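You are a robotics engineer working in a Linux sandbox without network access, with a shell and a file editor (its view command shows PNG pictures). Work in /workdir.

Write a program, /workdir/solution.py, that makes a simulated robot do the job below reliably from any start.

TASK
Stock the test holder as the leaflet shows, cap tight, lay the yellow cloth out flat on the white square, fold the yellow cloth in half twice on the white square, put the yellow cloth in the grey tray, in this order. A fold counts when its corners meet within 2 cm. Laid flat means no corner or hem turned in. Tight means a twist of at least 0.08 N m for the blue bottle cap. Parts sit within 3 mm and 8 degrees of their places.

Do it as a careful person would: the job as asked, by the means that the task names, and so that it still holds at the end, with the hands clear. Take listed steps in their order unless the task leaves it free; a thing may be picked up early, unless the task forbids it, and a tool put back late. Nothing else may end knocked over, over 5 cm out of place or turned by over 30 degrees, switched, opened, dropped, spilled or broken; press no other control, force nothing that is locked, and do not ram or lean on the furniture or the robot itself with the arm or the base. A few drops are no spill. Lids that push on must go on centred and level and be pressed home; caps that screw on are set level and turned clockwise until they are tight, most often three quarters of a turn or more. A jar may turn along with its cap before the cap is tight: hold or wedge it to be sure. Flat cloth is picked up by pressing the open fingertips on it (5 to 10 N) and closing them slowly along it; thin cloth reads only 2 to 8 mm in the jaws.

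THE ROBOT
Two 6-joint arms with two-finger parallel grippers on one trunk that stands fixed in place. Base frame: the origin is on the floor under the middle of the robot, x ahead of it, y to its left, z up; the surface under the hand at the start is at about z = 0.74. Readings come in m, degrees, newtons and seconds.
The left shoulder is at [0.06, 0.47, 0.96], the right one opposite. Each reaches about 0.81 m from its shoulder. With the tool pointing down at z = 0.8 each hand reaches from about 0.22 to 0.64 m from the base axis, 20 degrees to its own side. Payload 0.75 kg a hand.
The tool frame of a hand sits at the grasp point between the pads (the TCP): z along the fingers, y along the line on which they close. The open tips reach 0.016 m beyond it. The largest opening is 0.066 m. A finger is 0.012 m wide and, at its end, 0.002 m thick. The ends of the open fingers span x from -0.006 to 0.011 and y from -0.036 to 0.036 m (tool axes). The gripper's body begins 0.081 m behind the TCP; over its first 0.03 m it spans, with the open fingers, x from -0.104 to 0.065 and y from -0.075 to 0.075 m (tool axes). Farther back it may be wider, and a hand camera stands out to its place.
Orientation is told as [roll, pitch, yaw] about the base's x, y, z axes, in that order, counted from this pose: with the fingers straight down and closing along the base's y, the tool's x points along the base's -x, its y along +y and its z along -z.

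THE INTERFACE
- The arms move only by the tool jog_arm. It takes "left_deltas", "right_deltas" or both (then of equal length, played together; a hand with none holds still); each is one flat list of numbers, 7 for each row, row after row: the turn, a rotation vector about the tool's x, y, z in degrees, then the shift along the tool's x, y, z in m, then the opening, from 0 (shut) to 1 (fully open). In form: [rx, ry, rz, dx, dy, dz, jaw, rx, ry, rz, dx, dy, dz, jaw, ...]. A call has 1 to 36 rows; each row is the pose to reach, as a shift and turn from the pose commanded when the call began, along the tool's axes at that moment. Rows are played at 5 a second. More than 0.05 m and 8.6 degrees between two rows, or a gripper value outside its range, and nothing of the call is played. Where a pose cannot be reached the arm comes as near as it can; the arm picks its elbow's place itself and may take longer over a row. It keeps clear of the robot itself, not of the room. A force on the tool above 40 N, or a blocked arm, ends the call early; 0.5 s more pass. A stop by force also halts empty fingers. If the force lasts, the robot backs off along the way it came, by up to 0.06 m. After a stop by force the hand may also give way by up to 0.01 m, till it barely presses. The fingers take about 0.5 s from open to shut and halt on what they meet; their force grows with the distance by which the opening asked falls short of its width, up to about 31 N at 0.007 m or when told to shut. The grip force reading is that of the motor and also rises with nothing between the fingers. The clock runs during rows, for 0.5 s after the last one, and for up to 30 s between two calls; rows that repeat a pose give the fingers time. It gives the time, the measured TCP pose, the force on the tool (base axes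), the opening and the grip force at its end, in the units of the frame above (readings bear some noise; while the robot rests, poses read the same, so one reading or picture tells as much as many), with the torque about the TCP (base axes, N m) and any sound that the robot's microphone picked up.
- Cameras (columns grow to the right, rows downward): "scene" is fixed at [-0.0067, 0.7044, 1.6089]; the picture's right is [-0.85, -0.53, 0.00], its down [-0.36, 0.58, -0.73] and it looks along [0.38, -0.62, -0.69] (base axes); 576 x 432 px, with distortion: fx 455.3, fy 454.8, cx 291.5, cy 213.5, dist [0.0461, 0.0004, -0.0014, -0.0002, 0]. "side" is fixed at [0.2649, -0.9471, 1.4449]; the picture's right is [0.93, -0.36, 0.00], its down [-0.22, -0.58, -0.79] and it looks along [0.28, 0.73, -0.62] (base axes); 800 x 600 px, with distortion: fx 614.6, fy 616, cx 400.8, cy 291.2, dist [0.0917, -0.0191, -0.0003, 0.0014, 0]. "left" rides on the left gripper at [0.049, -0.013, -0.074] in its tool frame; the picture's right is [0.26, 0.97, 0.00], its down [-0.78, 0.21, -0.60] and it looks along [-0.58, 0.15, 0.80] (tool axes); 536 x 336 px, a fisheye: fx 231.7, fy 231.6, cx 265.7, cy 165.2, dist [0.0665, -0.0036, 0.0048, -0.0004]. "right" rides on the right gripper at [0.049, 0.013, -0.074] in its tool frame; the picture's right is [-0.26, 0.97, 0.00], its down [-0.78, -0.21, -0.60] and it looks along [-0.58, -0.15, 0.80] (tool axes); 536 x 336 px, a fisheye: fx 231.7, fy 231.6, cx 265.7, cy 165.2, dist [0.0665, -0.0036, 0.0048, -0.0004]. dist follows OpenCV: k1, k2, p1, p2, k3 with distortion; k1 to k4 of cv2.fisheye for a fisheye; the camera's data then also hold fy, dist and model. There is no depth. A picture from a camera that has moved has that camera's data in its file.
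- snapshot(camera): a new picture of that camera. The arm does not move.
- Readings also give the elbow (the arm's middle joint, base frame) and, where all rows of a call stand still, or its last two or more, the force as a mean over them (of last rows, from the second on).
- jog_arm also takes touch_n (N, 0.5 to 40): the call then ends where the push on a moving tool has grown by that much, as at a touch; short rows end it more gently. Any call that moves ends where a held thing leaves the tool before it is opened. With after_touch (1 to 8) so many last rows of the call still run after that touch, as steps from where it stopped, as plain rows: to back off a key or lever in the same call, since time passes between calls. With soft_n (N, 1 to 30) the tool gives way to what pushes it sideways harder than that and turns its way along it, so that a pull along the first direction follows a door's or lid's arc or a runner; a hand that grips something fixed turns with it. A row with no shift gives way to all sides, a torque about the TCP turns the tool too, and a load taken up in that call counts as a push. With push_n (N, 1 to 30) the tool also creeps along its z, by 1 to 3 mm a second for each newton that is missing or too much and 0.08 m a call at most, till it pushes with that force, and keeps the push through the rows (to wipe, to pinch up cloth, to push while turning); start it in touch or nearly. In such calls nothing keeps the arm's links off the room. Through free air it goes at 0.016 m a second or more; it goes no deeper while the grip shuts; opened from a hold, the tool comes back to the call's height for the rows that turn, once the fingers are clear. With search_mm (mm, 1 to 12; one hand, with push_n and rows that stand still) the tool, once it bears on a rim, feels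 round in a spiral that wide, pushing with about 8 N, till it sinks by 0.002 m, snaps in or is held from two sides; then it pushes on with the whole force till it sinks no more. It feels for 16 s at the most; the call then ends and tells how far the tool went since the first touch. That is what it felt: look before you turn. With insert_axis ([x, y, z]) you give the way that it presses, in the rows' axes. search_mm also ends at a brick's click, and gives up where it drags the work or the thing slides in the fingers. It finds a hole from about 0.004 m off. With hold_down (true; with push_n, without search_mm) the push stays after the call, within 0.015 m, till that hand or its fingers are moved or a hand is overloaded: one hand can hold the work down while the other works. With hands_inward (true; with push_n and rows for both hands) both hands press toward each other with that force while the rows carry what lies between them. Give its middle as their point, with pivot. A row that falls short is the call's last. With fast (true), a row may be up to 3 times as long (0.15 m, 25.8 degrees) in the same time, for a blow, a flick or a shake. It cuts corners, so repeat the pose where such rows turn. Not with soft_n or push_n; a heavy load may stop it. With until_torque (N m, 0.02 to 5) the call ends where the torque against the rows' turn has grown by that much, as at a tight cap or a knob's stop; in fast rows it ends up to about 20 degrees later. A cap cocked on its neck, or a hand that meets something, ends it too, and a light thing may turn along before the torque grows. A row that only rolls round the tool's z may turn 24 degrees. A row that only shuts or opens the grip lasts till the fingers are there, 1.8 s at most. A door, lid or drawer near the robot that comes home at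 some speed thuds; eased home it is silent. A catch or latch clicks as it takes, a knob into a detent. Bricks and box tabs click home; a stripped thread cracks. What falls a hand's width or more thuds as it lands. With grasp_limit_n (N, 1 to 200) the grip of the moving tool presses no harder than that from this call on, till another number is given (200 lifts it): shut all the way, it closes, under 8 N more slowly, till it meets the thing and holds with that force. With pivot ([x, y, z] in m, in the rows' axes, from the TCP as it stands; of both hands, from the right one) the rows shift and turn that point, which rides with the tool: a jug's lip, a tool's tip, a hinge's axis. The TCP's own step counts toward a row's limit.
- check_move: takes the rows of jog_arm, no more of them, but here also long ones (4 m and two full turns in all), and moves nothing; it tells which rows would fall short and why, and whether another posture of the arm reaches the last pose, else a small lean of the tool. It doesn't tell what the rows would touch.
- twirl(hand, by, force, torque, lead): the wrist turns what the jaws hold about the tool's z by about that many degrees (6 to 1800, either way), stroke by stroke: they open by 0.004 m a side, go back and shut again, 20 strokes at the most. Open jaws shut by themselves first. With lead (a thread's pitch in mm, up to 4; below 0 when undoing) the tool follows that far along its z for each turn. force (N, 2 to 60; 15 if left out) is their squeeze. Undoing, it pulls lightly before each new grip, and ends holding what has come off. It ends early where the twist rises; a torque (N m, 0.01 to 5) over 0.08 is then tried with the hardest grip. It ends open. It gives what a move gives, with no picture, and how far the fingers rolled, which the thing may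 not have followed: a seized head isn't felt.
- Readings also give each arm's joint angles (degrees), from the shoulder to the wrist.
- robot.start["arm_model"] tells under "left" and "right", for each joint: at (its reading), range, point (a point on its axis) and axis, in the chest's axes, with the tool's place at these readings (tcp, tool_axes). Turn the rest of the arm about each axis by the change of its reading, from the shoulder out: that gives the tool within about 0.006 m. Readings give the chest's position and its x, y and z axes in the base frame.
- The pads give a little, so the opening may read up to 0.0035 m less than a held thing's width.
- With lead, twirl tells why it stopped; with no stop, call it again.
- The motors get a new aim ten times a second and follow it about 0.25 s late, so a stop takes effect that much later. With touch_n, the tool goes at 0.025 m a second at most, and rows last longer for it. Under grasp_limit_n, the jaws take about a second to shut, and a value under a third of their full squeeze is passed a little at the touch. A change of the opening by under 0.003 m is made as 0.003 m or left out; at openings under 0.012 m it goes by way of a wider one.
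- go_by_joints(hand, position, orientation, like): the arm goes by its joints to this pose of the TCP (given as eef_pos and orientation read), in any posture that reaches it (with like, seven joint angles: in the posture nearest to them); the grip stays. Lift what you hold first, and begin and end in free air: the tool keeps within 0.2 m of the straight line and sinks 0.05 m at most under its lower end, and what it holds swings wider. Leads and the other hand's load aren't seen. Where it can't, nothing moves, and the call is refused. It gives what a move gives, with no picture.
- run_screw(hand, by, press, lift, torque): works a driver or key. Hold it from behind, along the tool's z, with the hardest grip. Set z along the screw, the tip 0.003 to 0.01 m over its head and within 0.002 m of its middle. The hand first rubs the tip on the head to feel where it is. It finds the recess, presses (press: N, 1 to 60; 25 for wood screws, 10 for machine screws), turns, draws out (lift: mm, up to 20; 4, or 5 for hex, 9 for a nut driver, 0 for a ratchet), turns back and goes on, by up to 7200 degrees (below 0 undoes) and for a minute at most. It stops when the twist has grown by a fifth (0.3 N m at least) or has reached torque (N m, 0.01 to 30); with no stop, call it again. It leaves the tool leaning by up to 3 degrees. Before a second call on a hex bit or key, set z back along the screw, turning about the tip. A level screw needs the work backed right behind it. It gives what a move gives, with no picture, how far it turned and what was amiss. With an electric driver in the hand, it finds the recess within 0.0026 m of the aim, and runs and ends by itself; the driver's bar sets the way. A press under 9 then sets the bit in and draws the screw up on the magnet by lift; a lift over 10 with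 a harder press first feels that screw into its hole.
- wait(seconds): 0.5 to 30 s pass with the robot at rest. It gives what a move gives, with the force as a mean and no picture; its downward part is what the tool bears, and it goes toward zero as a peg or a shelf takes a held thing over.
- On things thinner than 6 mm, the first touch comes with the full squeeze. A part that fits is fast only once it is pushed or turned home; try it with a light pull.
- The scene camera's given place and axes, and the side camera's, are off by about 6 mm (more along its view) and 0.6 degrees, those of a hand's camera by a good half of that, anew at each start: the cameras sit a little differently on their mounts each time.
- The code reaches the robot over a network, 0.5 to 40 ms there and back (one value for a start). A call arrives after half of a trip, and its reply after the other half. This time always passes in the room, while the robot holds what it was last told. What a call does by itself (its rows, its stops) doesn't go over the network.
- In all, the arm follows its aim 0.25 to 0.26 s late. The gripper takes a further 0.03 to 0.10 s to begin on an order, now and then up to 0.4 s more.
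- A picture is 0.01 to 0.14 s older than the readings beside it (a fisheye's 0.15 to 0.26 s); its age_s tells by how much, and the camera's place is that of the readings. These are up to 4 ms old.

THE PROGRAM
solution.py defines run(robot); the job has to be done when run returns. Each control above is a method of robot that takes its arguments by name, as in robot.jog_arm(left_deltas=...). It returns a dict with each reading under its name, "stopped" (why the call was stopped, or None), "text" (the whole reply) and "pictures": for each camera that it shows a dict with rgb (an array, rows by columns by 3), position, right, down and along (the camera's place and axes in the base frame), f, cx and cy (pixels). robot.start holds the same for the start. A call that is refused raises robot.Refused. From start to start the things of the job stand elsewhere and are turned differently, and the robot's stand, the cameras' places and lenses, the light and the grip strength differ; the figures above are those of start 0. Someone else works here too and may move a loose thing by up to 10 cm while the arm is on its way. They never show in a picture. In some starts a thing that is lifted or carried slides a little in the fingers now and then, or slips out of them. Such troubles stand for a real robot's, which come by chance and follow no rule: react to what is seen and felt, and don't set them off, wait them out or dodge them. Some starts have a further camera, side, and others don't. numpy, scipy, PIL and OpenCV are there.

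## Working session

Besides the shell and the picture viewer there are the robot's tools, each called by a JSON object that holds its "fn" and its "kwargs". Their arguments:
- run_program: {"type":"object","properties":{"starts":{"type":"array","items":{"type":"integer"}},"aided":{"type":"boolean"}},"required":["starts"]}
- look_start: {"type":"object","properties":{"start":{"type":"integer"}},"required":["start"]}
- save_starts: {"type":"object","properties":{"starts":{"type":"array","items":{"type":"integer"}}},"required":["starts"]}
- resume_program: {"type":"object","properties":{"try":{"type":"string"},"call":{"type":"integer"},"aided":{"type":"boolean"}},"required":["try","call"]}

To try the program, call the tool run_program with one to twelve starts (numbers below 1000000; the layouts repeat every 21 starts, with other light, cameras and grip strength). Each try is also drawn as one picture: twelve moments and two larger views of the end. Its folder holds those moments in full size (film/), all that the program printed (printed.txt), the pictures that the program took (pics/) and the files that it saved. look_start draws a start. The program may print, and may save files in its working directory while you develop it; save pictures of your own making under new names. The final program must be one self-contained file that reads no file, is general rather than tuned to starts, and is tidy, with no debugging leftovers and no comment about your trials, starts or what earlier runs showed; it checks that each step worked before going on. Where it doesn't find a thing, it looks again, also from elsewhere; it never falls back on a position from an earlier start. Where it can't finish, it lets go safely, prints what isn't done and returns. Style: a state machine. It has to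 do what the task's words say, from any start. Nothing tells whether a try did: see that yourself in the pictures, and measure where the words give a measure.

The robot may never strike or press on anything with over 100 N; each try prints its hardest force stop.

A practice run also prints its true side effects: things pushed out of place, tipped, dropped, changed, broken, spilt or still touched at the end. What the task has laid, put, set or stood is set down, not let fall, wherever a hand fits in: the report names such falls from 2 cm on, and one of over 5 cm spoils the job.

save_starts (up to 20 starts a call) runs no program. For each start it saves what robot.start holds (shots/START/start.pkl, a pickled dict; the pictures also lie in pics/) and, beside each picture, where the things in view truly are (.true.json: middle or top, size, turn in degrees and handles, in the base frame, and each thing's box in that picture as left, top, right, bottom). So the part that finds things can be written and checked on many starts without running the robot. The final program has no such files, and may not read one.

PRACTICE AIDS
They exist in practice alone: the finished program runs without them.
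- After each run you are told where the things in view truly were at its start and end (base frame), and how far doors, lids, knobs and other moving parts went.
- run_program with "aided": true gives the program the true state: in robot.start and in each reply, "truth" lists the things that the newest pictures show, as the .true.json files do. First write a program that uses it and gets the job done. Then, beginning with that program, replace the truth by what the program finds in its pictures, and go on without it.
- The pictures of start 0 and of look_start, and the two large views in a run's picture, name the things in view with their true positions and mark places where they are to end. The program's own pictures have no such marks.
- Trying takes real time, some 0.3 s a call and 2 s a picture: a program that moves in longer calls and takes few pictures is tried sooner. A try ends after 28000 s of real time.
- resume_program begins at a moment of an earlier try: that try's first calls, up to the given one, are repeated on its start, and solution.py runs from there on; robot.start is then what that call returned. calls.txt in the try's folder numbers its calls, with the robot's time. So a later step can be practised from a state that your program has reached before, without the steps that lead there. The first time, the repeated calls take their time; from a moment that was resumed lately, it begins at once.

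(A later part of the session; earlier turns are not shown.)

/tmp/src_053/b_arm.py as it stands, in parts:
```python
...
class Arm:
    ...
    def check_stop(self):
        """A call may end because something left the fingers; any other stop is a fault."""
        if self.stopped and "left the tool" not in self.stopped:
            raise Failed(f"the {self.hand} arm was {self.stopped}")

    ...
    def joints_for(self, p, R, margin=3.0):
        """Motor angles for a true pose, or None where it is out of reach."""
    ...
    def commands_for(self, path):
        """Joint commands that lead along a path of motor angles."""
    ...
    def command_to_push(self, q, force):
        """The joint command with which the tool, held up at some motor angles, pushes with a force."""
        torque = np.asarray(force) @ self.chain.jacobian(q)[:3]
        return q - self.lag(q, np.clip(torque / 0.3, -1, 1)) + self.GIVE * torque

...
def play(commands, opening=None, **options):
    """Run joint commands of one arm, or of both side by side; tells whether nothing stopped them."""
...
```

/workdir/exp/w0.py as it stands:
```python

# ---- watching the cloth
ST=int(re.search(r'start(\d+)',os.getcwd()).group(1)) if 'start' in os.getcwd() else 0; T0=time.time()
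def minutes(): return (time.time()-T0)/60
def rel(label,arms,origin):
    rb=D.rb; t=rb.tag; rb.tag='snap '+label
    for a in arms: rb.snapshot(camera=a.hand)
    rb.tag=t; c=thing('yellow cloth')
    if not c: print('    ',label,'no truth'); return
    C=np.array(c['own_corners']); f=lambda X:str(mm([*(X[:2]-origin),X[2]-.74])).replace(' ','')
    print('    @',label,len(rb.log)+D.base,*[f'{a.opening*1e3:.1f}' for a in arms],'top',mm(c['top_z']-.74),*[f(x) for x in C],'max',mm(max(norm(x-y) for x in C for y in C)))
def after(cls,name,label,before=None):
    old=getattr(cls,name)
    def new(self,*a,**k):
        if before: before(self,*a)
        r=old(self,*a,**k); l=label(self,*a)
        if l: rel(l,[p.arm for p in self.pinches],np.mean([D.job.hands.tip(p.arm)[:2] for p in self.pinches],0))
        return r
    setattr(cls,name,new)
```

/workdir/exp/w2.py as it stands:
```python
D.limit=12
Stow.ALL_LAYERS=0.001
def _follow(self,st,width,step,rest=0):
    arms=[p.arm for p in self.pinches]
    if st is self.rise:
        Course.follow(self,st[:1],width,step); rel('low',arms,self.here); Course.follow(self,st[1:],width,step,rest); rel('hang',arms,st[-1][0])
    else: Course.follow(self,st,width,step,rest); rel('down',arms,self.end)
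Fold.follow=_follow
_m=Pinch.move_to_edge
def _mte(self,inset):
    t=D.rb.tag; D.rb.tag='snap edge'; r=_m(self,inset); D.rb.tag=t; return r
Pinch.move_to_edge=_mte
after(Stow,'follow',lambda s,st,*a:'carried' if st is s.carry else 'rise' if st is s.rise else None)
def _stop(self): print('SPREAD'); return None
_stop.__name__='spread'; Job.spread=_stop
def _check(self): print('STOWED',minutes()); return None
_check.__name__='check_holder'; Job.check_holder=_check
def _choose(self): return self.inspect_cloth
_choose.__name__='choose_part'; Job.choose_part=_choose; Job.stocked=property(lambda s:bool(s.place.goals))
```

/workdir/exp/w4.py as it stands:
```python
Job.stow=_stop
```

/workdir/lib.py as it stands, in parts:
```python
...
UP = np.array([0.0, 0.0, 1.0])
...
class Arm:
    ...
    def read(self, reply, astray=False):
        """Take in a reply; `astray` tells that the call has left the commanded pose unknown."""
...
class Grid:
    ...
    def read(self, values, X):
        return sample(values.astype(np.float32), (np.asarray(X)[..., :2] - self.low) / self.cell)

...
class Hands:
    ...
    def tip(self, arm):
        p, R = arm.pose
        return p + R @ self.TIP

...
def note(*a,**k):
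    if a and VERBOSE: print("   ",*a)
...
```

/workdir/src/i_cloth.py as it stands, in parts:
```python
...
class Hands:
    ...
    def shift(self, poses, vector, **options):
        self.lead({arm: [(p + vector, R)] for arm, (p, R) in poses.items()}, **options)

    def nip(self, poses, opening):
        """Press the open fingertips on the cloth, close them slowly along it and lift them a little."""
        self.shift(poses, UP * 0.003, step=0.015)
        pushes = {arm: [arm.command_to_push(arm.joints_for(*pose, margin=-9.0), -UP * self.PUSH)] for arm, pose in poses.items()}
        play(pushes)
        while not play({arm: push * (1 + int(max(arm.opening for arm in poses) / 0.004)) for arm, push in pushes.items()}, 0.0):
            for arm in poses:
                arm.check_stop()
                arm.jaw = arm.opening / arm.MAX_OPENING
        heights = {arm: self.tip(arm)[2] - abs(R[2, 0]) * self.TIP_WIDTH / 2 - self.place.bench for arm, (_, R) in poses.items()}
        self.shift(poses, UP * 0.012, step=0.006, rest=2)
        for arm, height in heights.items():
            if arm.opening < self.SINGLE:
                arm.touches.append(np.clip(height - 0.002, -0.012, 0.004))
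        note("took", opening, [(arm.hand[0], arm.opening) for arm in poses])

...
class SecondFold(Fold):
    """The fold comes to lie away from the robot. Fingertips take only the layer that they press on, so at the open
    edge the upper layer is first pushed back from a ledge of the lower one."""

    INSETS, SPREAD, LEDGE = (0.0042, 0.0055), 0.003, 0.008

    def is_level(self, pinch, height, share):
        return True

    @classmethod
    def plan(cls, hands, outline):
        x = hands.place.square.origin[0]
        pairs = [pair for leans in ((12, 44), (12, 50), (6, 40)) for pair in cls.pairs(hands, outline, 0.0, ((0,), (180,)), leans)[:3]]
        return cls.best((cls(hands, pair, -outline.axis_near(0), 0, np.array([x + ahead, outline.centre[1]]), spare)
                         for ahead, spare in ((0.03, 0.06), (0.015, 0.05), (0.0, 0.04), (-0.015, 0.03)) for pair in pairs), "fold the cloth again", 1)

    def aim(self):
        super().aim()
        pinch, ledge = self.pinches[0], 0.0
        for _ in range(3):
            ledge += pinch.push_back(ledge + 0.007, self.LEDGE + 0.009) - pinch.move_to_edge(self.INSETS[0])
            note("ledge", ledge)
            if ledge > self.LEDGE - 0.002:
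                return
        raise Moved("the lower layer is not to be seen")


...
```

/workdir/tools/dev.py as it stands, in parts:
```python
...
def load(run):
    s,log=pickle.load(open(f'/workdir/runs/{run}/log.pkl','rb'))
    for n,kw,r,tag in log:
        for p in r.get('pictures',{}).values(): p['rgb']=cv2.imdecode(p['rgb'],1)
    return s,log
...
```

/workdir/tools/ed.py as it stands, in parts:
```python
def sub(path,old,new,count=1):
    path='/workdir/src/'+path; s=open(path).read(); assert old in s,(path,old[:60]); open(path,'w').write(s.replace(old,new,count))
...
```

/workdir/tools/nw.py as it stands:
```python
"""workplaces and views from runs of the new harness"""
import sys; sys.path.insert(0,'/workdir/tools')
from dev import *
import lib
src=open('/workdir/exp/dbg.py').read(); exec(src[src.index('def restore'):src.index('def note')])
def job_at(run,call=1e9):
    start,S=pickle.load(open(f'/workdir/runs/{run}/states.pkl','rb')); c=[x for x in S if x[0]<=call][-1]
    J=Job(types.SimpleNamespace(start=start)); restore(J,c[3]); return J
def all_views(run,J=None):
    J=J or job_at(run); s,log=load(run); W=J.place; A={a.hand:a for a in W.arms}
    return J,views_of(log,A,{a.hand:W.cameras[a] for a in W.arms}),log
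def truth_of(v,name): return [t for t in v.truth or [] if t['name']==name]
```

View /workdir/view/b.png

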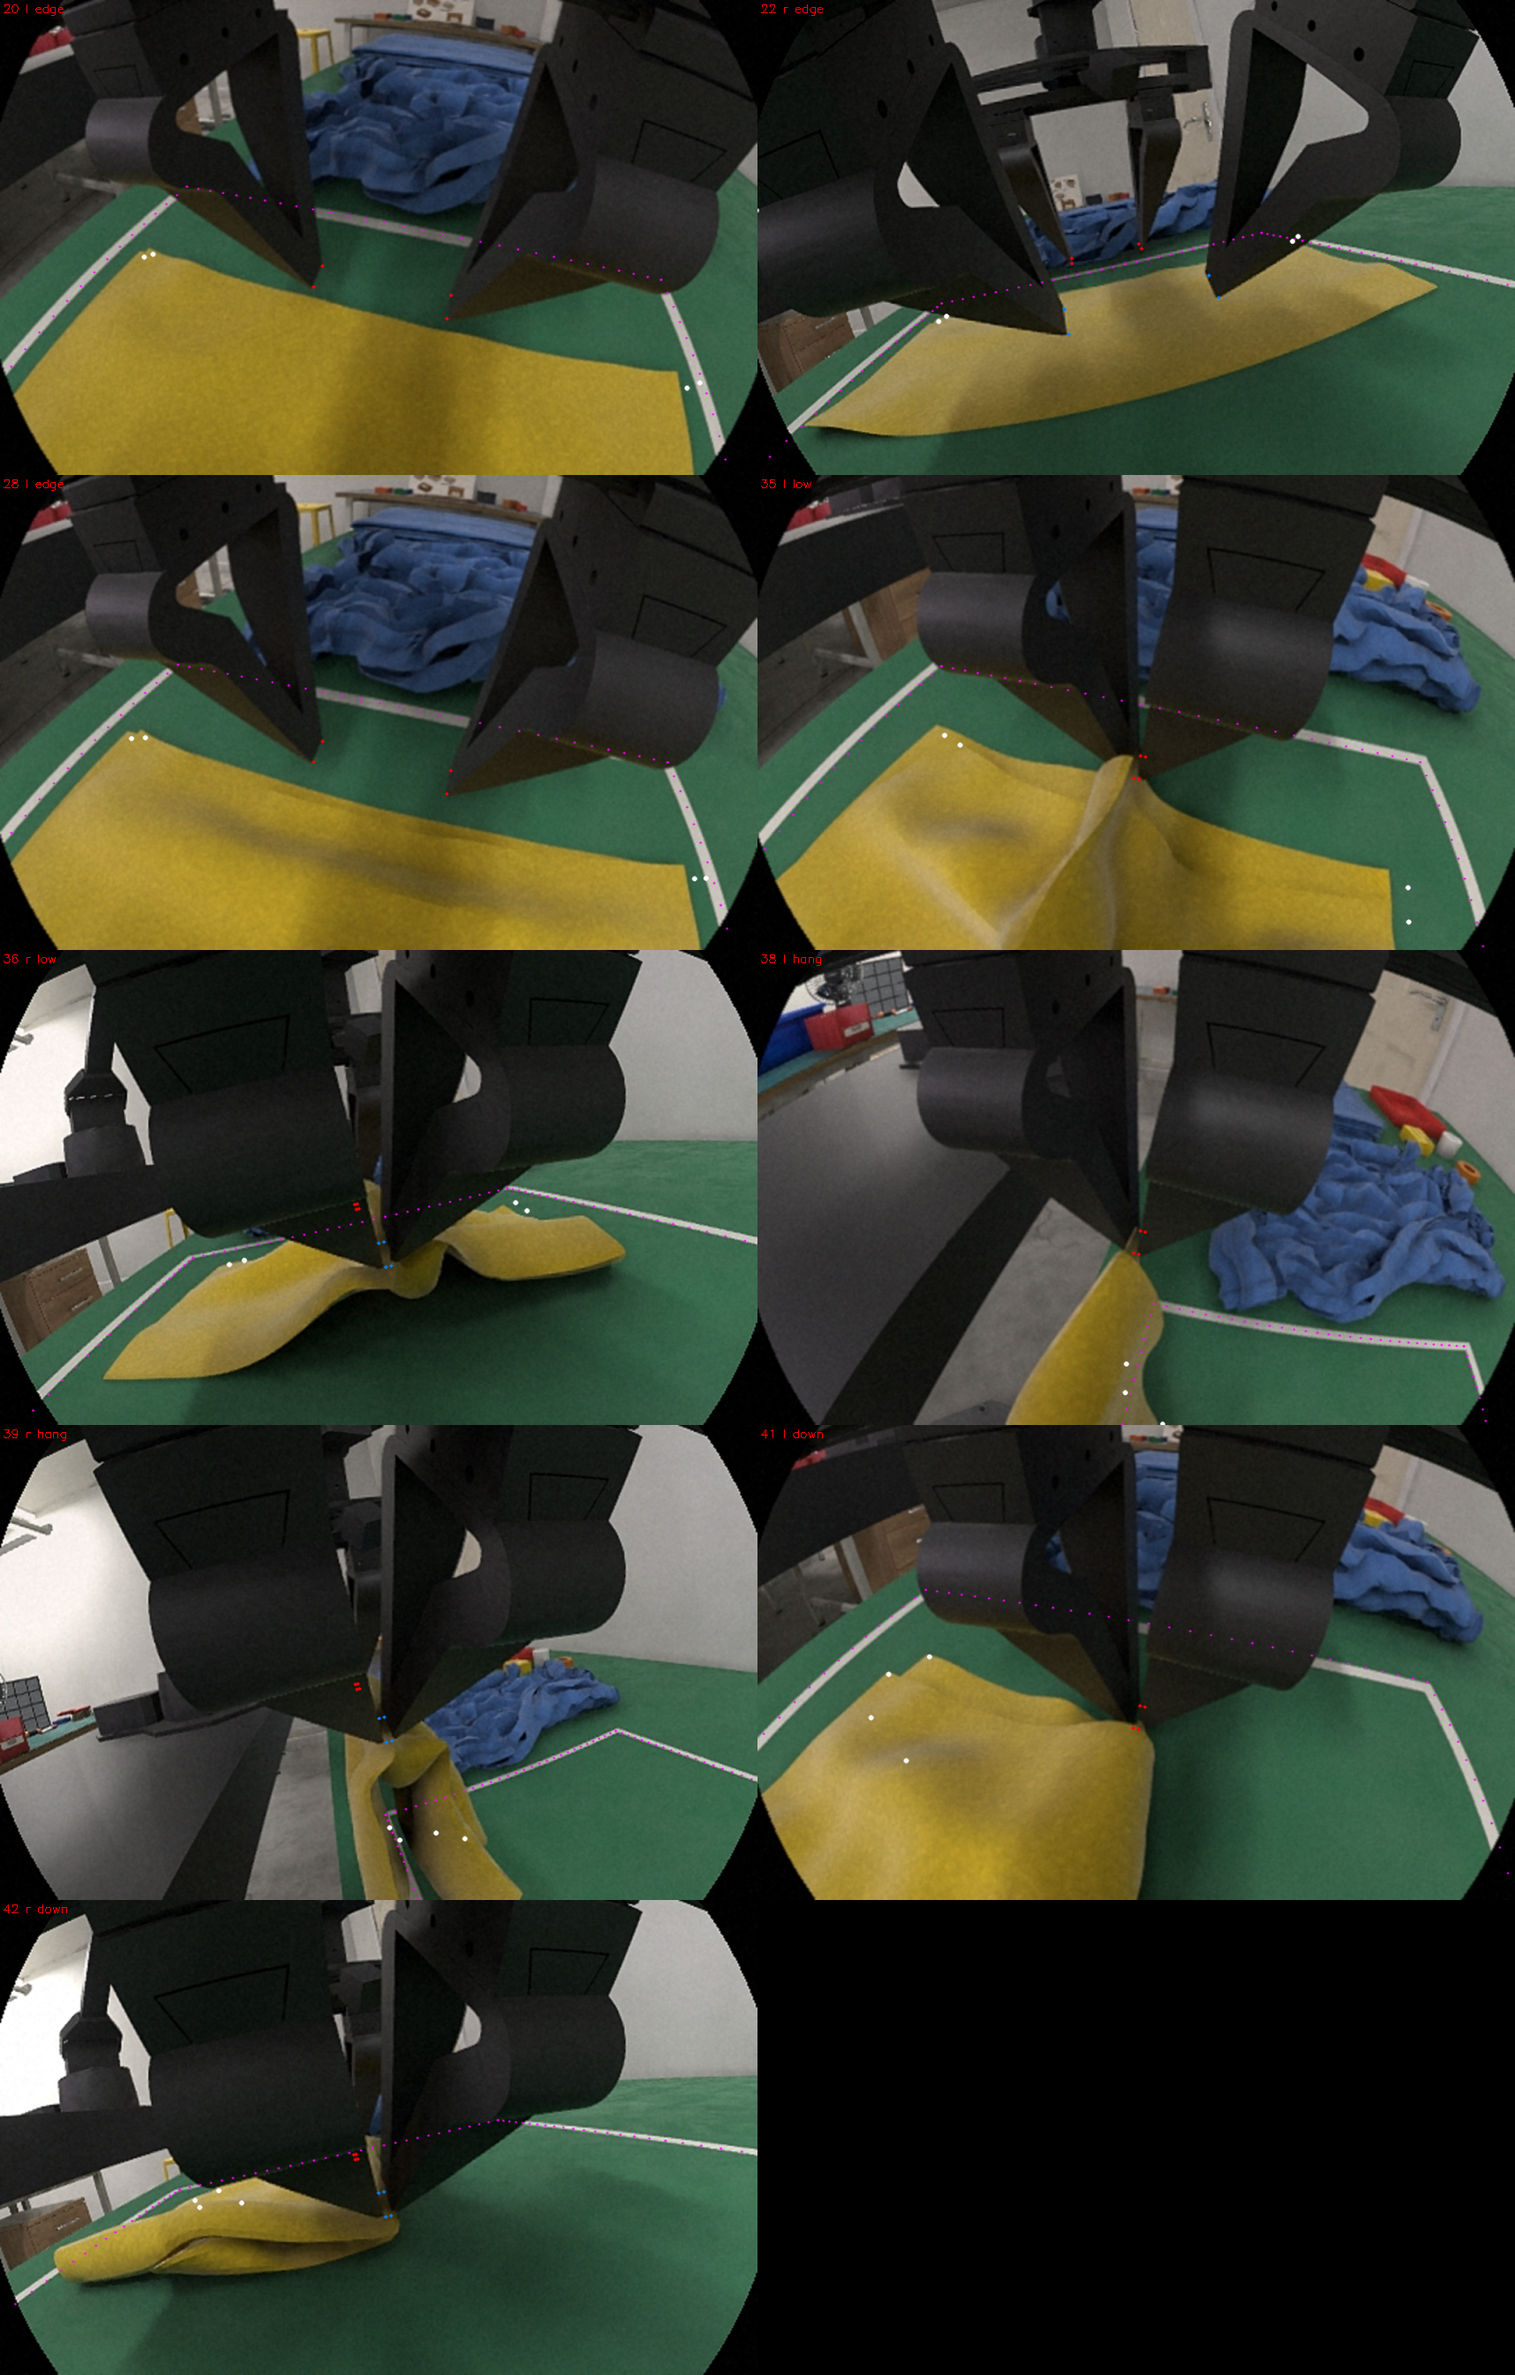

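```bash
cd /workdir; cat > /tmp/np.py <<'EOF'
import sys; sys.path.insert(0,'/workdir/tools')
from nw import *
for run in sys.argv[1:]:
    J=job_at(run); s,log=pickle.load(open(f'/workdir/runs/{run}/log.pkl','rb')); W=J.place; print('==',run); on=0
    for k,(n,kw,r,tag) in enumerate(log):
        if 't' in r:
            for a in W.arms: a.read(r)
        if n=='jog_arm' and 0.35<J.hands.tip(W.arms[1])[0]<.5 and J.hands.tip(W.arms[1])[2]<.775 and on<14:
            on+=1; o=[]
            for a in W.arms:
                p,R=a.pose; o.append(f"{a.hand[0]} {((J.hands.tip(a)-[0,0,W.bench])*1e3).round(1)} tilt {np.degrees(np.arcsin(R[2,1]*np.sign(R[0,1]))):.1f} yaw {np.degrees(np.arctan(R[1,1]/R[0,1])):.1f} op {a.opening*1e3:.1f} F {np.round(r[a.hand+'_wrist_force']).astype(int)}")
            print(k+1,len(kw.get('right_deltas') or kw.get('left_deltas'))//7,*o)
EOF
python3 /tmp/np.py 057_start38 058_start38 060_start38
```

```text
== 057_start38
18 1 l [425.8 177.3  26.9] tilt -0.1 yaw -0.2 op 46.0 F [ 1 -1  2] r [426.   69.9  28.5] tilt 0.0 yaw 0.4 op 46.0 F [-6 -6  4]
23 2 l [424.7 175.5   5.4] tilt -0.0 yaw 0.0 op 46.0 F [-6  3  4] r [427.   70.5  28.1] tilt 0.1 yaw 0.2 op 46.0 F [-6 -5  4]
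24 1 l [425.5 175.    3.7] tilt 0.0 yaw 0.1 op 46.4 F [-1  3 12] r [427.2  70.6  28.1] tilt 0.1 yaw 0.2 op 46.0 F [-5 -5  4]
25 6 l [430.4 152.5   4. ] tilt 0.4 yaw 0.4 op 46.2 F [-4  7 12] r [427.2  70.5  28.2] tilt 0.1 yaw 0.2 op 46.0 F [-5 -5  3]
27 4 l [425.8 175.7  23.9] tilt -0.0 yaw -0.0 op 46.0 F [ 6 -4 -4] r [427.4  70.5  28.2] tilt 0.1 yaw 0.2 op 46.0 F [-4 -5  4]
30 2 l [424.4 176.4   3.6] tilt -0.2 yaw -0.2 op 46.2 F [-7  4  5] r [426.9  61.6   6.7] tilt 0.1 yaw 0.1 op 46.0 F [0 2 2]
31 1 l [424.9 176.3   3.1] tilt -0.1 yaw -0.1 op 46.0 F [ 0  2 15] r [427.4  61.8   5.8] tilt 0.0 yaw -0.1 op 46.0 F [ 1  0 12]
32 12 l [422.3 175.8   3.8] tilt -0.5 yaw -0.2 op 36.3 F [-4  2  2] r [426.9  61.7   6.2] tilt -0.0 yaw 0.1 op 36.7 F [ 0 -1  1]
33 10 l [425.3 174.5   3.5] tilt -0.0 yaw 0.1 op 25.6 F [1 1 4] r [427.6  62.3   6.1] tilt -0.0 yaw -0.1 op 24.1 F [ 0 -1  2]
34 7 l [423.4 173.7   2.9] tilt -0.3 yaw 0.0 op 2.5 F [-4  2 16] r [427.8  62.8   6.1] tilt 0.0 yaw -0.4 op 2.3 F [ 3  2 10]
35 4 l [424.6 175.3  10.4] tilt -0.5 yaw 0.3 op 2.1 F [ 1 -3 -4] r [423.9  62.9  12.7] tilt -0.1 yaw 0.3 op 1.9 F [ 7  7 -6]
36 2 l [422.7 180.2  28.9] tilt -0.1 yaw -0.1 op 2.1 F [ 5 -6 -5] r [424.   63.3  31.4] tilt -0.2 yaw 0.2 op 1.9 F [ 4  6 -4]
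42 12 l [429.7 181.1   8.6] tilt -0.4 yaw -0.6 op 2.1 F [-6  2  2] r [428.1  65.2  11.9] tilt -0.5 yaw 0.3 op 1.9 F [-7 -5  3]
45 1 l [442.6 185.    6.9] tilt -0.5 yaw 0.0 op 20.1 F [-7  3  2] r [444.   59.8  11.1] tilt -0.1 yaw -0.3 op 19.9 F [-8 -7  3]
== 058_start38
18 1 l [425.2 177.3  27. ] tilt 0.0 yaw -0.1 op 46.0 F [1 0 2] r [427.   69.4  27.6] tilt -0.0 yaw 0.2 op 46.0 F [-6 -6  4]
23 2 l [425.3 176.3   5.3] tilt 0.1 yaw -0.3 op 46.0 F [-5  2  3] r [427.9  70.   28.1] tilt 0.0 yaw -0.0 op 46.0 F [-6 -4  3]
24 1 l [426.  176.2   3.5] tilt 0.0 yaw 0.3 op 46.0 F [-3  2 12] r [428.   70.   28.2] tilt 0.0 yaw -0.0 op 46.0 F [-5 -5  4]
25 4 l [430. 163.   4.] tilt 0.2 yaw 0.4 op 46.2 F [-5  7 12] r [428.3  69.9  28.2] tilt 0.0 yaw -0.0 op 46.0 F [-6 -5  4]
27 4 l [425.2 177.   23.8] tilt -0.1 yaw 0.2 op 46.0 F [ 6 -4 -3] r [428.5  70.   28.1] tilt 0.1 yaw -0.0 op 46.0 F [-4 -4  3]
30 2 l [424.5 177.9   3.7] tilt -0.2 yaw -0.2 op 46.2 F [-6  3  5] r [427.   62.2   6.7] tilt 0.1 yaw 0.2 op 46.0 F [0 1 3]
31 1 l [424.4 177.5   3. ] tilt -0.2 yaw 0.1 op 46.0 F [-3  3 16] r [427.3  62.3   5.8] tilt 0.0 yaw -0.2 op 46.0 F [ 3  2 10]
32 12 l [424.  176.1   3.9] tilt -0.1 yaw 0.1 op 18.8 F [-4  2  2] r [425.6  62.9   6.3] tilt -0.2 yaw 0.0 op 19.0 F [1 0 1]
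33 5 l [424.7 175.4   2.8] tilt -0.1 yaw 0.1 op 2.1 F [-6  3 17] r [424.  65.   6.] tilt -0.4 yaw -0.2 op 4.6 F [-1 -2 12]
34 4 l [423.9 176.5   9.2] tilt -0.4 yaw 0.3 op 1.9 F [ 2 -2 -5] r [423.9  64.6  13.7] tilt -0.3 yaw -0.1 op 1.9 F [ 6  9 -6]
35 2 l [422.9 177.8  28.9] tilt 0.1 yaw -0.3 op 1.9 F [ 5 -6 -4] r [424.7  65.2  32.1] tilt -0.2 yaw -0.2 op 1.9 F [ 5  8 -5]
41 14 l [429.9 177.7   7.6] tilt -0.2 yaw -0.5 op 1.9 F [-6  0  2] r [429.5  66.3  14.2] tilt -0.1 yaw 0.4 op 1.9 F [-8 -4  5]
44 1 l [443.5 183.6   6.9] tilt -0.3 yaw -0.0 op 19.9 F [-6  3  2] r [444.8  60.6  10.4] tilt -0.2 yaw -0.2 op 19.9 F [-8 -7  3]
== 060_start38
18 1 l [425.2 179.1  26.4] tilt 0.1 yaw -0.2 op 44.8 F [ 1 -1  1] r [427.3  68.7  27.8] tilt 0.1 yaw 0.2 op 47.7 F [1 0 3]
23 2 l [426.4 179.7   6.7] tilt 0.3 yaw 0.1 op 44.8 F [-4  4  2] r [427.1  68.3  26.6] tilt -0.1 yaw 0.1 op 47.7 F [0 0 3]
24 1 l [426.  179.6   1.9] tilt 0.2 yaw -0.0 op 44.8 F [ 3 -1  8] r [427.1  68.2  26.4] tilt -0.1 yaw 0.1 op 47.7 F [ 0 -1  3]
25 2 l [428.4 171.3   1.8] tilt 0.1 yaw 0.3 op 44.8 F [-7  8  8] r [427.3  68.1  26.3] tilt -0.1 yaw 0.1 op 47.7 F [0 0 2]
26 3 l [426.  187.1  22.7] tilt -0.0 yaw 0.1 op 44.8 F [ 7 -6 -3] r [427.2  68.   25.9] tilt -0.1 yaw 0.1 op 47.7 F [0 0 2]
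29 2 l [426.  185.2   1.7] tilt 0.0 yaw -0.2 op 44.8 F [-6  7  3] r [426.3  66.8   6.4] tilt 0.1 yaw 0.2 op 45.0 F [3 2 5]
30 1 l [426.2 185.1   0.8] tilt 0.0 yaw -0.2 op 44.8 F [-1  1 12] r [426.7  66.7   6.2] tilt -0.0 yaw -0.1 op 45.0 F [-2 -2 11]
31 12 l [422.4 185.1   1.9] tilt -0.6 yaw -0.2 op 34.0 F [-5  4  2] r [427.1  66.8   6.4] tilt 0.0 yaw 0.1 op 34.6 F [0 0 0]
32 9 l [418.5 183.1   0.9] tilt -0.7 yaw -0.6 op 1.7 F [-9  5 17] r [429.4  65.8   5.8] tilt 0.1 yaw -0.7 op 5.1 F [ 1  1 10]
33 5 l [423.7 183.5   7.9] tilt -0.1 yaw -0.3 op 1.7 F [-1 -1 -4] r [423.5  66.2  14.4] tilt -0.0 yaw 0.1 op 1.7 F [ 7  7 -6]
34 2 l [425.  183.4  26.3] tilt 0.1 yaw -0.1 op 1.7 F [ 0 -2 -3] r [422.5  64.2  32.1] tilt 0.1 yaw 0.3 op 1.7 F [ 6  8 -6]
40 14 l [432.1 181.7   7.4] tilt -0.1 yaw -0.5 op 1.7 F [-7  4  2] r [430.7  63.9  12.6] tilt -0.2 yaw 0.3 op 1.7 F [-7 -4  4]
43 1 l [445.5 186.    6.9] tilt -0.1 yaw -0.2 op 19.8 F [-5  3  2] r [444.8  59.   10. ] tilt -0.3 yaw -0.4 op 19.8 F [-7 -7  3]
```

```bash
cd /workdir; python3 - <<'EOF'
import pickle,numpy as np
s,log=pickle.load(open('runs/060_start38/log.pkl','rb'))
for k in (29,30,31,32):
    n,kw,r,tag=log[k]; print(k+1,{a:(np.array(v).reshape(-1,7)[[0,-1]].round(4).tolist() if 'deltas' in a else v) for a,v in kw.items()},r['stopped'],r['t'])
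print(log[30][2]['text'][:900])
EOF
sed -n '/^class Arm/,$p' src/b_arm.py | sed -n '1,45p'; sed -n '/def commands_for/,$p' src/b_arm.py
```

```text
30 {'left_deltas': [[-1.2977, -0.9206, 0.0359, -0.0059, 0.0054, 0.0124, 0.697], [-1.2977, -0.9206, 0.0359, -0.0059, 0.0054, 0.0124, 0.697]], 'right_deltas': [[-0.7995, 1.154, 0.1989, 0.0122, 0.0058, 0.0082, 0.697], [-0.7995, 1.154, 0.1989, 0.0122, 0.0058, 0.0082, 0.697]]} None 418.8
31 {'left_deltas': [[0.0, 0.0, 0.0, 0.0, 0.0, 0.0, 0.6389], [0.0, 0.0, 0.0, 0.0, 0.0, 0.0, 0.0]], 'right_deltas': [[0.0, 0.0, 0.0, 0.0, 0.0, 0.0, 0.6389], [0.0, 0.0, 0.0, 0.0, 0.0, 0.0, 0.0]]} stopped in row 3 (left hand): the held thing left the tool; the commanded pose is now the measured one 421.7
32 {'left_deltas': [[-0.8793, -0.8599, -0.2992, -0.0042, 0.0026, 0.0161, 0.4579], [-0.8793, -0.8599, -0.2992, -0.0042, 0.0026, 0.0161, 0.0]], 'right_deltas': [[-1.1063, 2.1534, 0.8544, 0.0252, 0.0079, 0.0113, 0.466], [-1.1063, 2.1534, 0.8544, 0.0252, 0.0079, 0.0113, 0.0]]} None 425.5
33 {'left_deltas': [[1.7758, 1.4788, 0.2433, 0.0051, -0.0054, -0.0266, 0.0], [2.2236, 1.7881, 0.1101, 0.0026, -0.0099, -0.0337, 0.0]], 'right_deltas': [[1.4105, -2.4982, -0.6532, -0.032, -0.0059, -0.0186, 0.0], [1.0604, -2.2931, -0.9198, -0.0364, -0.0034, -0.0233, 0.0]]} None 427.1
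t: 421.7
left_eef_pos: [0.4244, 0.1731, 0.7578]
left_orientation: [2.4, -6.1, 89.3]
left_wrist_force: [-5.2, 3.7, 1.7]
left_mean force: [-2.21, 1.22, 12.19]
left_torque: [-0.03, -0.09, -0.05]
left_opening: 0.034
left_gripper_force: 0.1
left_joint angles: [40.5, 43.6, 0.0, 83.3, -3.7, 58.8, 131.9]
left_elbow: [0.25, 0.308, 1.1359]
right_eef_pos: [0.4353, 0.0554, 0.7614]
right_orientation: [0.7, -45.8, 88.0]
right_wrist_force: [0.2, -0.4, 0.4]
right_mean force: [-2.03, -2.26, 10.96]
right_torque: [-0.05, 0.06, 0.0]
right_opening: 0.0346
right_gripper_force: 0.0
right_joint angles: [45.8, 57.9, 0.0, 66.3, 59.9, 34.5, -87.5]
right_elbow: [0.2591, -0.265, 1.0691]
left joints allow a turn about the tool's z of: [300.0, -40.0]
right joints allow a turn about the tool's z of: [260.0, -80.0]
chest position: [-0.0002, 0.0002, 0.9601]
chest axes: [[1.0, 0.0, 0.0001], [0.0, 1.0, 0.0], [-0.0001, 0.0,
class Arm:
    """One arm. Poses are true poses: the calibrated joint offsets, sag and friction are allowed for."""

    STEP, STEP_DEGREES = 0.04, 7.5
    MAX_OPENING = 0.066
    GIVE = np.radians([0.55, 0.3, 0.25, 1.2, 1.2, 5.7])
    LEAST, MOST = np.radians([[-180, -180, 11, -123, 7, -180], [78, 180, 180, 123, 180, 180]])

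    def __init__(self, robot, hand):
        start = robot.start
        self.robot, self.hand = robot, hand
        self.chain = Chain(start["arm_model"][hand], np.array(start["chest position"]), np.array(start["chest axes"]))
        self.offsets, self.touches = np.zeros(6), []
        self.jaw = 1.0
        self.read(start, astray=True)

    def read(self, reply, astray=False):
        """Take in a reply; `astray` tells that the call has left the commanded pose unknown."""
        self.reply = reply
        self.opening, self.squeeze = reply[self.hand + "_opening"], reply[self.hand + "_gripper_force"]
        self.force = np.array(reply.get(self.hand + "_mean force", reply[self.hand + "_wrist_force"]))
        q = np.radians(np.array(reply[self.hand + "_joint angles"])[Chain.USED])
        p, R = self.chain.pose(q)
        weights = np.array([1, 1, 1, 0.15, 0.15, 0.15])
        J = self.chain.jacobian(q) * weights[:, None]
        miss = np.r_[reply[self.hand + "_eef_pos"] - p, turn_of(from_angles(reply[self.hand + "_orientation"]) @ R.T)] * weights
        self.q = q + np.linalg.solve(J.T @ J + 0.15 ** 2 * np.eye(6), J.T @ miss)
        self.stopped = reply.get("stopped") or ("held back" if self.hand + " hand out of reach" in reply.get("text", "") else None)
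        if astray or self.stopped:
            self.command, self.astray = self.q - self.lag(self.q, 0), True

    def check_stop(self):
        """A call may end because something left the fingers; any other stop is a fault."""
        if self.stopped and "left the tool" not in self.stopped:
            raise Failed(f"the {self.hand} arm was {self.stopped}")

    @property
    def pose(self):
        return self.chain.pose(self.q + self.offsets)

    def joints_for(self, p, R, margin=3.0):
        """Motor angles for a true pose, or None where it is out of reach."""
        q = self.chain.posture(np.asarray(p, float), R)
        if q is None:
            return None
    def commands_for(self, path):
        """Joint commands that lead along a path of motor angles."""
        commands, before, middle = [], self.q, self.lag(self.q, 0)
        direction = np.clip((self.q - self.command - middle) / (self.lag(self.q, 1) - middle), -1, 1)
        for q in path:
            direction = np.clip(direction + (q - before) / np.radians(0.06), -1, 1)
            commands.append(q - self.lag(q, direction))
            before = q
        return commands

    def command_to_push(self, q, force):
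        """The joint command with which the tool, held up at some motor angles, pushes with a force."""
        torque = np.asarray(force) @ self.chain.jacobian(q)[:3]
        return q - self.lag(q, np.clip(torque / 0.3, -1, 1)) + self.GIVE * torque

    def swing(self, q):
        """Go by the joints, through free air; the commanded pose is known afterwards."""
        command = q - self.lag(q, np.clip((q - self.q) / np.radians(0.06), -1, 1))
        p, R = self.chain.pose(command)
        try:
            reply = self.robot.go_by_joints(hand=self.hand, position=p.tolist(), orientation=to_angles(R).tolist(),
                                            like=np.insert(np.degrees(command), 2, 0.0).tolist())
        except self.robot.Refused as refusal:
            raise Failed(f"the {self.hand} arm finds no way ({refusal})")
        self.command, self.astray = command, False
        self.read(reply)

    def rows_for(self, commands, jaws):
        p0, R0 = self.chain.pose(self.command)
        rows = []
        for command, jaw in zip(commands, jaws):
            p, R = self.chain.pose(command)
            rows += [*np.degrees(turn_of(R0.T @ R)), *(R0.T @ (p - p0)), jaw]
        return [round(float(v), 6) for v in rows]

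    def rows_needed(self, poses, step, start=None):
        """How many rows each straight line through some poses takes."""
        poses = [start or self.pose] + list(poses)
        return [int(np.ceil(max(norm(p1 - p0) / step, np.degrees(norm(turn_of(R1 @ R0.T))) / self.STEP_DEGREES, 1e-6)))
                for (p0, R0), (p1, R1) in zip(poses, poses[1:])]

    def path_through(self, poses, counts=None, start=None):
        """Motor angles along straight lines through true poses, or None where one is out of reach."""
        counts = self.rows_needed(poses, self.STEP, start) if counts is None else counts
        path = [self.joints_for(*between(first, second, (k + 1) / count), margin=-2.0)
                for first, second, count in zip([start or self.pose] + list(poses), poses, counts) for k in range(count)]
        if any(q is None for q in path) or np.abs(np.diff([path[0]] + path, axis=0)).max() > 0.6:
            return None
        return path

    def move(self, poses, **options):
        return move({self: poses}, **options)

    def shift(self, vector, **options):
        p, R = self.pose
        return self.move([(p + vector, R)], **options)

    def bear(self, q, force):
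        """Push with a force on what holds the tool up at some motor angles; without force, come to rest there."""
        return play({self: [self.command_to_push(q, force)]})

    def roll(self, degrees):
        """Turn the last joint alone, clockwise as seen from the wrist. Gives the twist that it then reads."""
        count = int(np.ceil(abs(degrees) / 20))
        commands = [self.command + np.eye(6)[5] * np.radians(degrees) * (k + 1) / count for k in range(count)]
        reply = self.robot.jog_arm(**{self.hand + "_deltas": self.rows_for(commands, [self.jaw] * count)})
        self.command = commands[-1]
        self.read(reply)
        return -np.array(reply[self.hand + "_torque"]) @ self.pose[1][:, 2]

    def aim(self, own, goal, within=0.0004):
        """Bring a point that rides with the tool over a goal, by the wrist alone, whose joints stick least."""
        for _ in range(3):
            p, R = self.pose
            miss = (goal - p - R @ own)[:2]
            if norm(miss) < within:
                break
            J = self.chain.jacobian(self.q + self.offsets, p + R @ own)[:2, 3:5]
            change = np.zeros(6)
            change[3:5] = np.linalg.solve(J.T @ J + 0.015 ** 2 * np.eye(2), J.T @ miss)
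            slack = self.commands_for([self.q + change])[0] - self.command
            play({self: [self.command + np.where(change * slack > change ** 2, slack, change) * (change != 0)]})

    def grip(self, opening, rows=1, **options):
        """Set the fingers to an opening in metres, evenly over some rows."""
        jaws = np.linspace(self.jaw, np.clip(opening / self.MAX_OPENING, 0, 1), rows + 1)[1:]
        deltas = [v for jaw in jaws for v in [0.0] * 6 + [float(jaw)]]
        self.jaw = float(jaws[-1])
        self.read(self.robot.jog_arm(**{self.hand + "_deltas": deltas}, **options), astray="push_n" in options)

    def press(self, force, rows=3, **options):
        """Creep straight down until the tool pushes with a force."""
        self.grip(self.jaw * self.MAX_OPENING, rows, push_n=force, **options)

    def pause(self, seconds=0.5):
        self.read(self.robot.wait(seconds=seconds))


def play(commands, opening=None, **options):
    """Run joint commands of one arm, or of both side by side; tells whether nothing stopped them."""
    arms = list(commands)
    given = np.array([[arm.command] + list(commands[arm]) for arm in arms]).swapaxes(0, 1)
    rows = []
    for before, after in zip(given, given[1:]):
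        count = max(arm.rows_needed([arm.chain.pose(b)], 0.045, arm.chain.pose(a))[0] for arm, a, b in zip(arms, before, after))
        rows += [before + (after - before) * (k + 1) / count for k in range(count)]
    jaws = [np.linspace(arm.jaw, arm.jaw if opening is None else min(opening / arm.MAX_OPENING, 1), len(rows) + 1)[1:] for arm in arms]
    for k in range(0, len(rows), 36):
        part = np.array(rows[k:k + 36])
        reply = arms[0].robot.jog_arm(**{arm.hand + "_deltas": arm.rows_for(part[:, n], jaws[n][k:k + 36])
                                         for n, arm in enumerate(arms)}, **options)
        for n, arm in enumerate(arms):
            arm.command, arm.jaw = part[-1, n], float(jaws[n][k:k + 36][-1])
            arm.read(reply, astray="push_n" in options)
        if any(arm.stopped for arm in arms):
            return False
    return True


def move(ways, step=Arm.STEP, rest=0, force=np.zeros(3), **options):
    """Lead one hand, or both side by side, along straight lines through true poses, maybe pushing with a force."""
    counts = np.max([arm.rows_needed(poses, step) for arm, poses in ways.items()], axis=0)
    commands = {}
    for arm, poses in ways.items():
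        path = arm.path_through(poses, counts)
        if path is None:
            raise Failed(f"the {arm.hand} hand has no straight way to {np.round(poses[-1][0], 3)}")
        commands[arm] = [command + arm.GIVE * (force @ arm.chain.jacobian(command)[:3])
                         for command in arm.commands_for(path + path[-1:] * rest)]
    return play(commands, **options)
```

```bash
cd /workdir; cat > /tmp/e.py <<'EOF'
import sys; sys.path.insert(0,'/workdir/tools')
from ed import *
sub('b_arm.py','''def play(commands, opening=None, **options):
    """Run joint commands of one arm, or of both side by side; tells whether nothing stopped them."""''','''def play(commands, opening=None, last_rows=None, **options):
    """Run joint commands of one arm, or of both side by side; tells whether nothing stopped them.
    The fingers go to an opening meanwhile, or only during some last rows."""''')
sub('b_arm.py','''    jaws = [np.linspace(arm.jaw, arm.jaw if opening is None else min(opening / arm.MAX_OPENING, 1), len(rows) + 1)[1:] for arm in arms]
''','''    shares = np.clip(1 - np.arange(len(rows))[::-1] / (last_rows or len(rows)), 0, 1)
    jaws = [arm.jaw + shares * (0 if opening is None else min(opening / arm.MAX_OPENING, 1) - arm.jaw) for arm in arms]
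''')
sub('i_cloth.py','''        self.shift(poses, UP * 0.003, step=0.015)
        pushes = {arm: [arm.command_to_push(arm.joints_for(*pose, margin=-9.0), -UP * self.PUSH)] for arm, pose in poses.items()}
        play(pushes)
        while not play({arm: push * (1 + int(max(arm.opening for arm in poses) / 0.004)) for arm, push in pushes.items()}, 0.0):
            for arm in poses:
                arm.check_stop()
                arm.jaw = arm.opening / arm.MAX_OPENING
''','''        self.shift(poses, UP * 0.014, step=0.015)
        rows = {arm: arm.commands_for([arm.joints_for(p + UP * 0.003, R, margin=-9.0)] * 3) for arm, (p, R) in poses.items()}
        pushes = {arm: [arm.command_to_push(arm.joints_for(*pose, margin=-9.0), -UP * self.PUSH)] for arm, pose in poses.items()}
        while True:
            count = 1 + int(max(arm.opening for arm in poses) / 0.004)
            if play({arm: rows.pop(arm, []) + push * (count + 3) for arm, push in pushes.items()}, 0.0, count):
                break
            note("nip stopped", [(arm.stopped, arm.opening) for arm in poses])
            for arm in poses:
                arm.check_stop()
                arm.jaw = arm.opening / arm.MAX_OPENING
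''')
sub('i_cloth.py','INSETS, SPREAD, LEDGE = (0.0042, 0.0055), 0.003, 0.008','INSETS, SPREAD, LEDGE = (0.0042, 0.0045), 0.003, 0.008')
EOF
python3 /tmp/e.py; python3 tools/build.py dev exp/w0.py exp/w2.py exp/w4.py
```

```text
(no output)
```

{"fn": "resume_program", "kwargs": {"try": "055_start38", "call": 235, "aided": true}}

```text
start 38: the program ran to its end; ended at 458 s after 56 calls; force stops 0; side effects: none; picture: runs/061_start38/film.png
truly, at the start (base frame, m): cleaner bottle middle [0.572, -0.107, 0.776], turned 79.0 degrees; black loupe middle [0.518, -0.3, 0.755], turned -3.0 degrees; orange brush middle [0.579, -0.196, 0.745], turned -164.0 degrees; green test cell middle [0.571, -0.294, 0.765], turned 42.0 degrees; green test cell middle [0.657, -0.187, 0.765], turned -159.0 degrees; green test cell middle [0.662, -0.395, 0.765], turned -113.0 degrees; blue bottle cap middle [0.62, -0.387, 0.747], turned -159.0 degrees; yellow cloth middle [0.33, -0.18, 0.76], its own corners [[0.309, -0.111, 0.741], [0.261, -0.184, 0.741], [0.305, -0.255, 0.741], [0.412, -0.165, 0.74]], 26% lying open; white square top [0.435, 0.09, 0.74], turned -90.0 degrees; grey tray top [0.341, -0.456, 0.743], turned -91.0 degrees; grey tray middle [0.341, -0.456, 0.751], turned -91.0 degrees; green safe speaker middle [0.347, -0.586, 0.756], turned -90.0 degrees; silver power switch middle [0.305, -0.586, 0.757], turned -90.0 degrees; green safe speaker middle [0.347, -0.622, 0.756], turned -90.0 degrees; silver power switch middle [0.305, -0.622, 0.757], turned -90.0 degrees; white parts board middle [0.325, -0.64, 0.747], turned -90.0 degrees
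truly, at the end (base frame, m): cleaner bottle middle [0.572, -0.107, 0.776], turned 79.0 degrees; black loupe middle [0.518, -0.3, 0.755], turned -3.0 degrees; orange brush middle [0.579, -0.196, 0.745], turned -164.0 degrees; green test cell middle [0.571, -0.294, 0.765], turned 42.0 degrees; green test cell middle [0.657, -0.187, 0.765], turned -159.0 degrees; green test cell middle [0.662, -0.395, 0.765], turned -113.0 degrees; blue bottle cap middle [0.62, -0.387, 0.747], turned -159.0 degrees; yellow cloth middle [0.406, 0.1, 0.75], its own corners [[0.373, 0.128, 0.741], [0.326, 0.114, 0.744], [0.331, 0.178, 0.741], [0.342, 0.138, 0.741]], 29% lying open; white square top [0.435, 0.09, 0.74], turned -90.0 degrees; grey tray top [0.341, -0.456, 0.743], turned -91.0 degrees; blue t-shirt middle [0.505, 0.417, 0.757], its own corners (two of the hem, then the upper outer ends) [[0.349, 0.239, 0.767], [0.602, 0.361, 0.796], [0.644, 0.41, 0.799], [0.304, 0.541, 0.744]], the middle of its top edge [0.587, 0.537, 0.757], 30% lying open
```

```bash
cd /workdir; cat runs/061_start38/out.txt | cut -c1-220; python3 /tmp/np.py 061_start38 | sed -n 6,12p; python3 tools/sn.py 061_start38 3 lr 3:9 0.1
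```

```text
RESUMED /workdir/runs/055_start38/states.pkl inspect_cloth
250 398.3 CLOTH 1 0.53  [425, 123] 0 [265, 261, 263] [131, 127, 127] gaps [6, 7, 2, 4] sq 135 tray 642 
    true open 0.52 top 7 d3 [7, 8, 250, 256, 257, 263] dxy [6, 7, 250, 256, 257, 263] z [5, 3, 1, 3]
   SecondFold 2.6 [('l', [427, 179], 90), ('r', [426, 68], 90)] turn 0 way [1. 0.]
      edge [-8.  -8.  -8.  -8.  -7.5]
      edge [-11.  -11.  -11.  -10.5 -10.5]
      pushed back [-0.926 -6.135  2.548] [  1.585 -16.628   2.71 ]
      edge [2. 2. 2. 2. 2.]
      ledge 0.008434172944279863
      took 0.046 [('l', 0.0021), ('r', 0.0021)]
    @ low 269 2.1 2.1 top 60 [105,33,2] [-73,53,3] [-97,61,1] [112,37,6] max 210
    @ hang 272 2.1 1.9 top 170 [52,-7,47] [-2,3,36] [-11,62,31] [32,25,40] max 95
    @ down 275 2.1 2.1 top 42 [-62,4,1] [-117,-4,5] [-105,62,1] [-96,17,1] max 72
291 458.0 CLOTH None 0.29  [390, 110] 12 [128, 134, 144] [150, 136, 126] gaps [17, 2, 11, 32] sq 120 tray 660 
    true open 0.29 top 40 d3 [29, 33, 41, 49, 64, 65] dxy [29, 33, 41, 49, 64, 65] z [1, 4, 1, 1]
SPREAD
END 291 458.0
26 3 l [427.3 187.1  22.3] tilt -0.3 yaw 0.0 op 44.8 F [ 6 -6 -3] r [425.7  68.7  25.8] tilt -0.2 yaw -0.0 op 46.0 F [1 0 2]
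29 1 l [426.7 186.4  13.2] tilt -0.2 yaw -0.1 op 44.8 F [-6  5  1] r [427.3  65.7  17.2] tilt 0.1 yaw 0.2 op 46.0 F [1 1 2]
30 18 l [424.7 184.8   0.9] tilt -0.2 yaw -0.2 op 2.3 F [-2  1 14] r [422.6  68.9   6.2] tilt 0.1 yaw 0.5 op 2.7 F [-4 -2 11]
31 4 l [425.6 185.3  11. ] tilt -0.0 yaw 0.1 op 2.1 F [ 0 -1 -5] r [424.8  67.1  16.7] tilt -0.0 yaw 0.3 op 2.1 F [ 8  8 -5]
32 1 l [426.5 184.4  28.1] tilt 0.2 yaw 0.1 op 2.1 F [-1 -2 -4] r [425.   64.5  33.9] tilt -0.0 yaw 0.0 op 2.1 F [ 6  8 -5]
38 14 l [432.2 182.5   9.1] tilt -0.2 yaw -0.1 op 2.1 F [-7  3  1] r [431.5  63.6  16.7] tilt 0.0 yaw 0.4 op 2.1 F [-8 -5  4]
41 1 l [444.6 186.4   9.8] tilt -0.1 yaw 0.1 op 19.9 F [-6  5  2] r [445.1  59.7  13. ] tilt -0.0 yaw -0.2 op 19.9 F [-7 -7  3]
```

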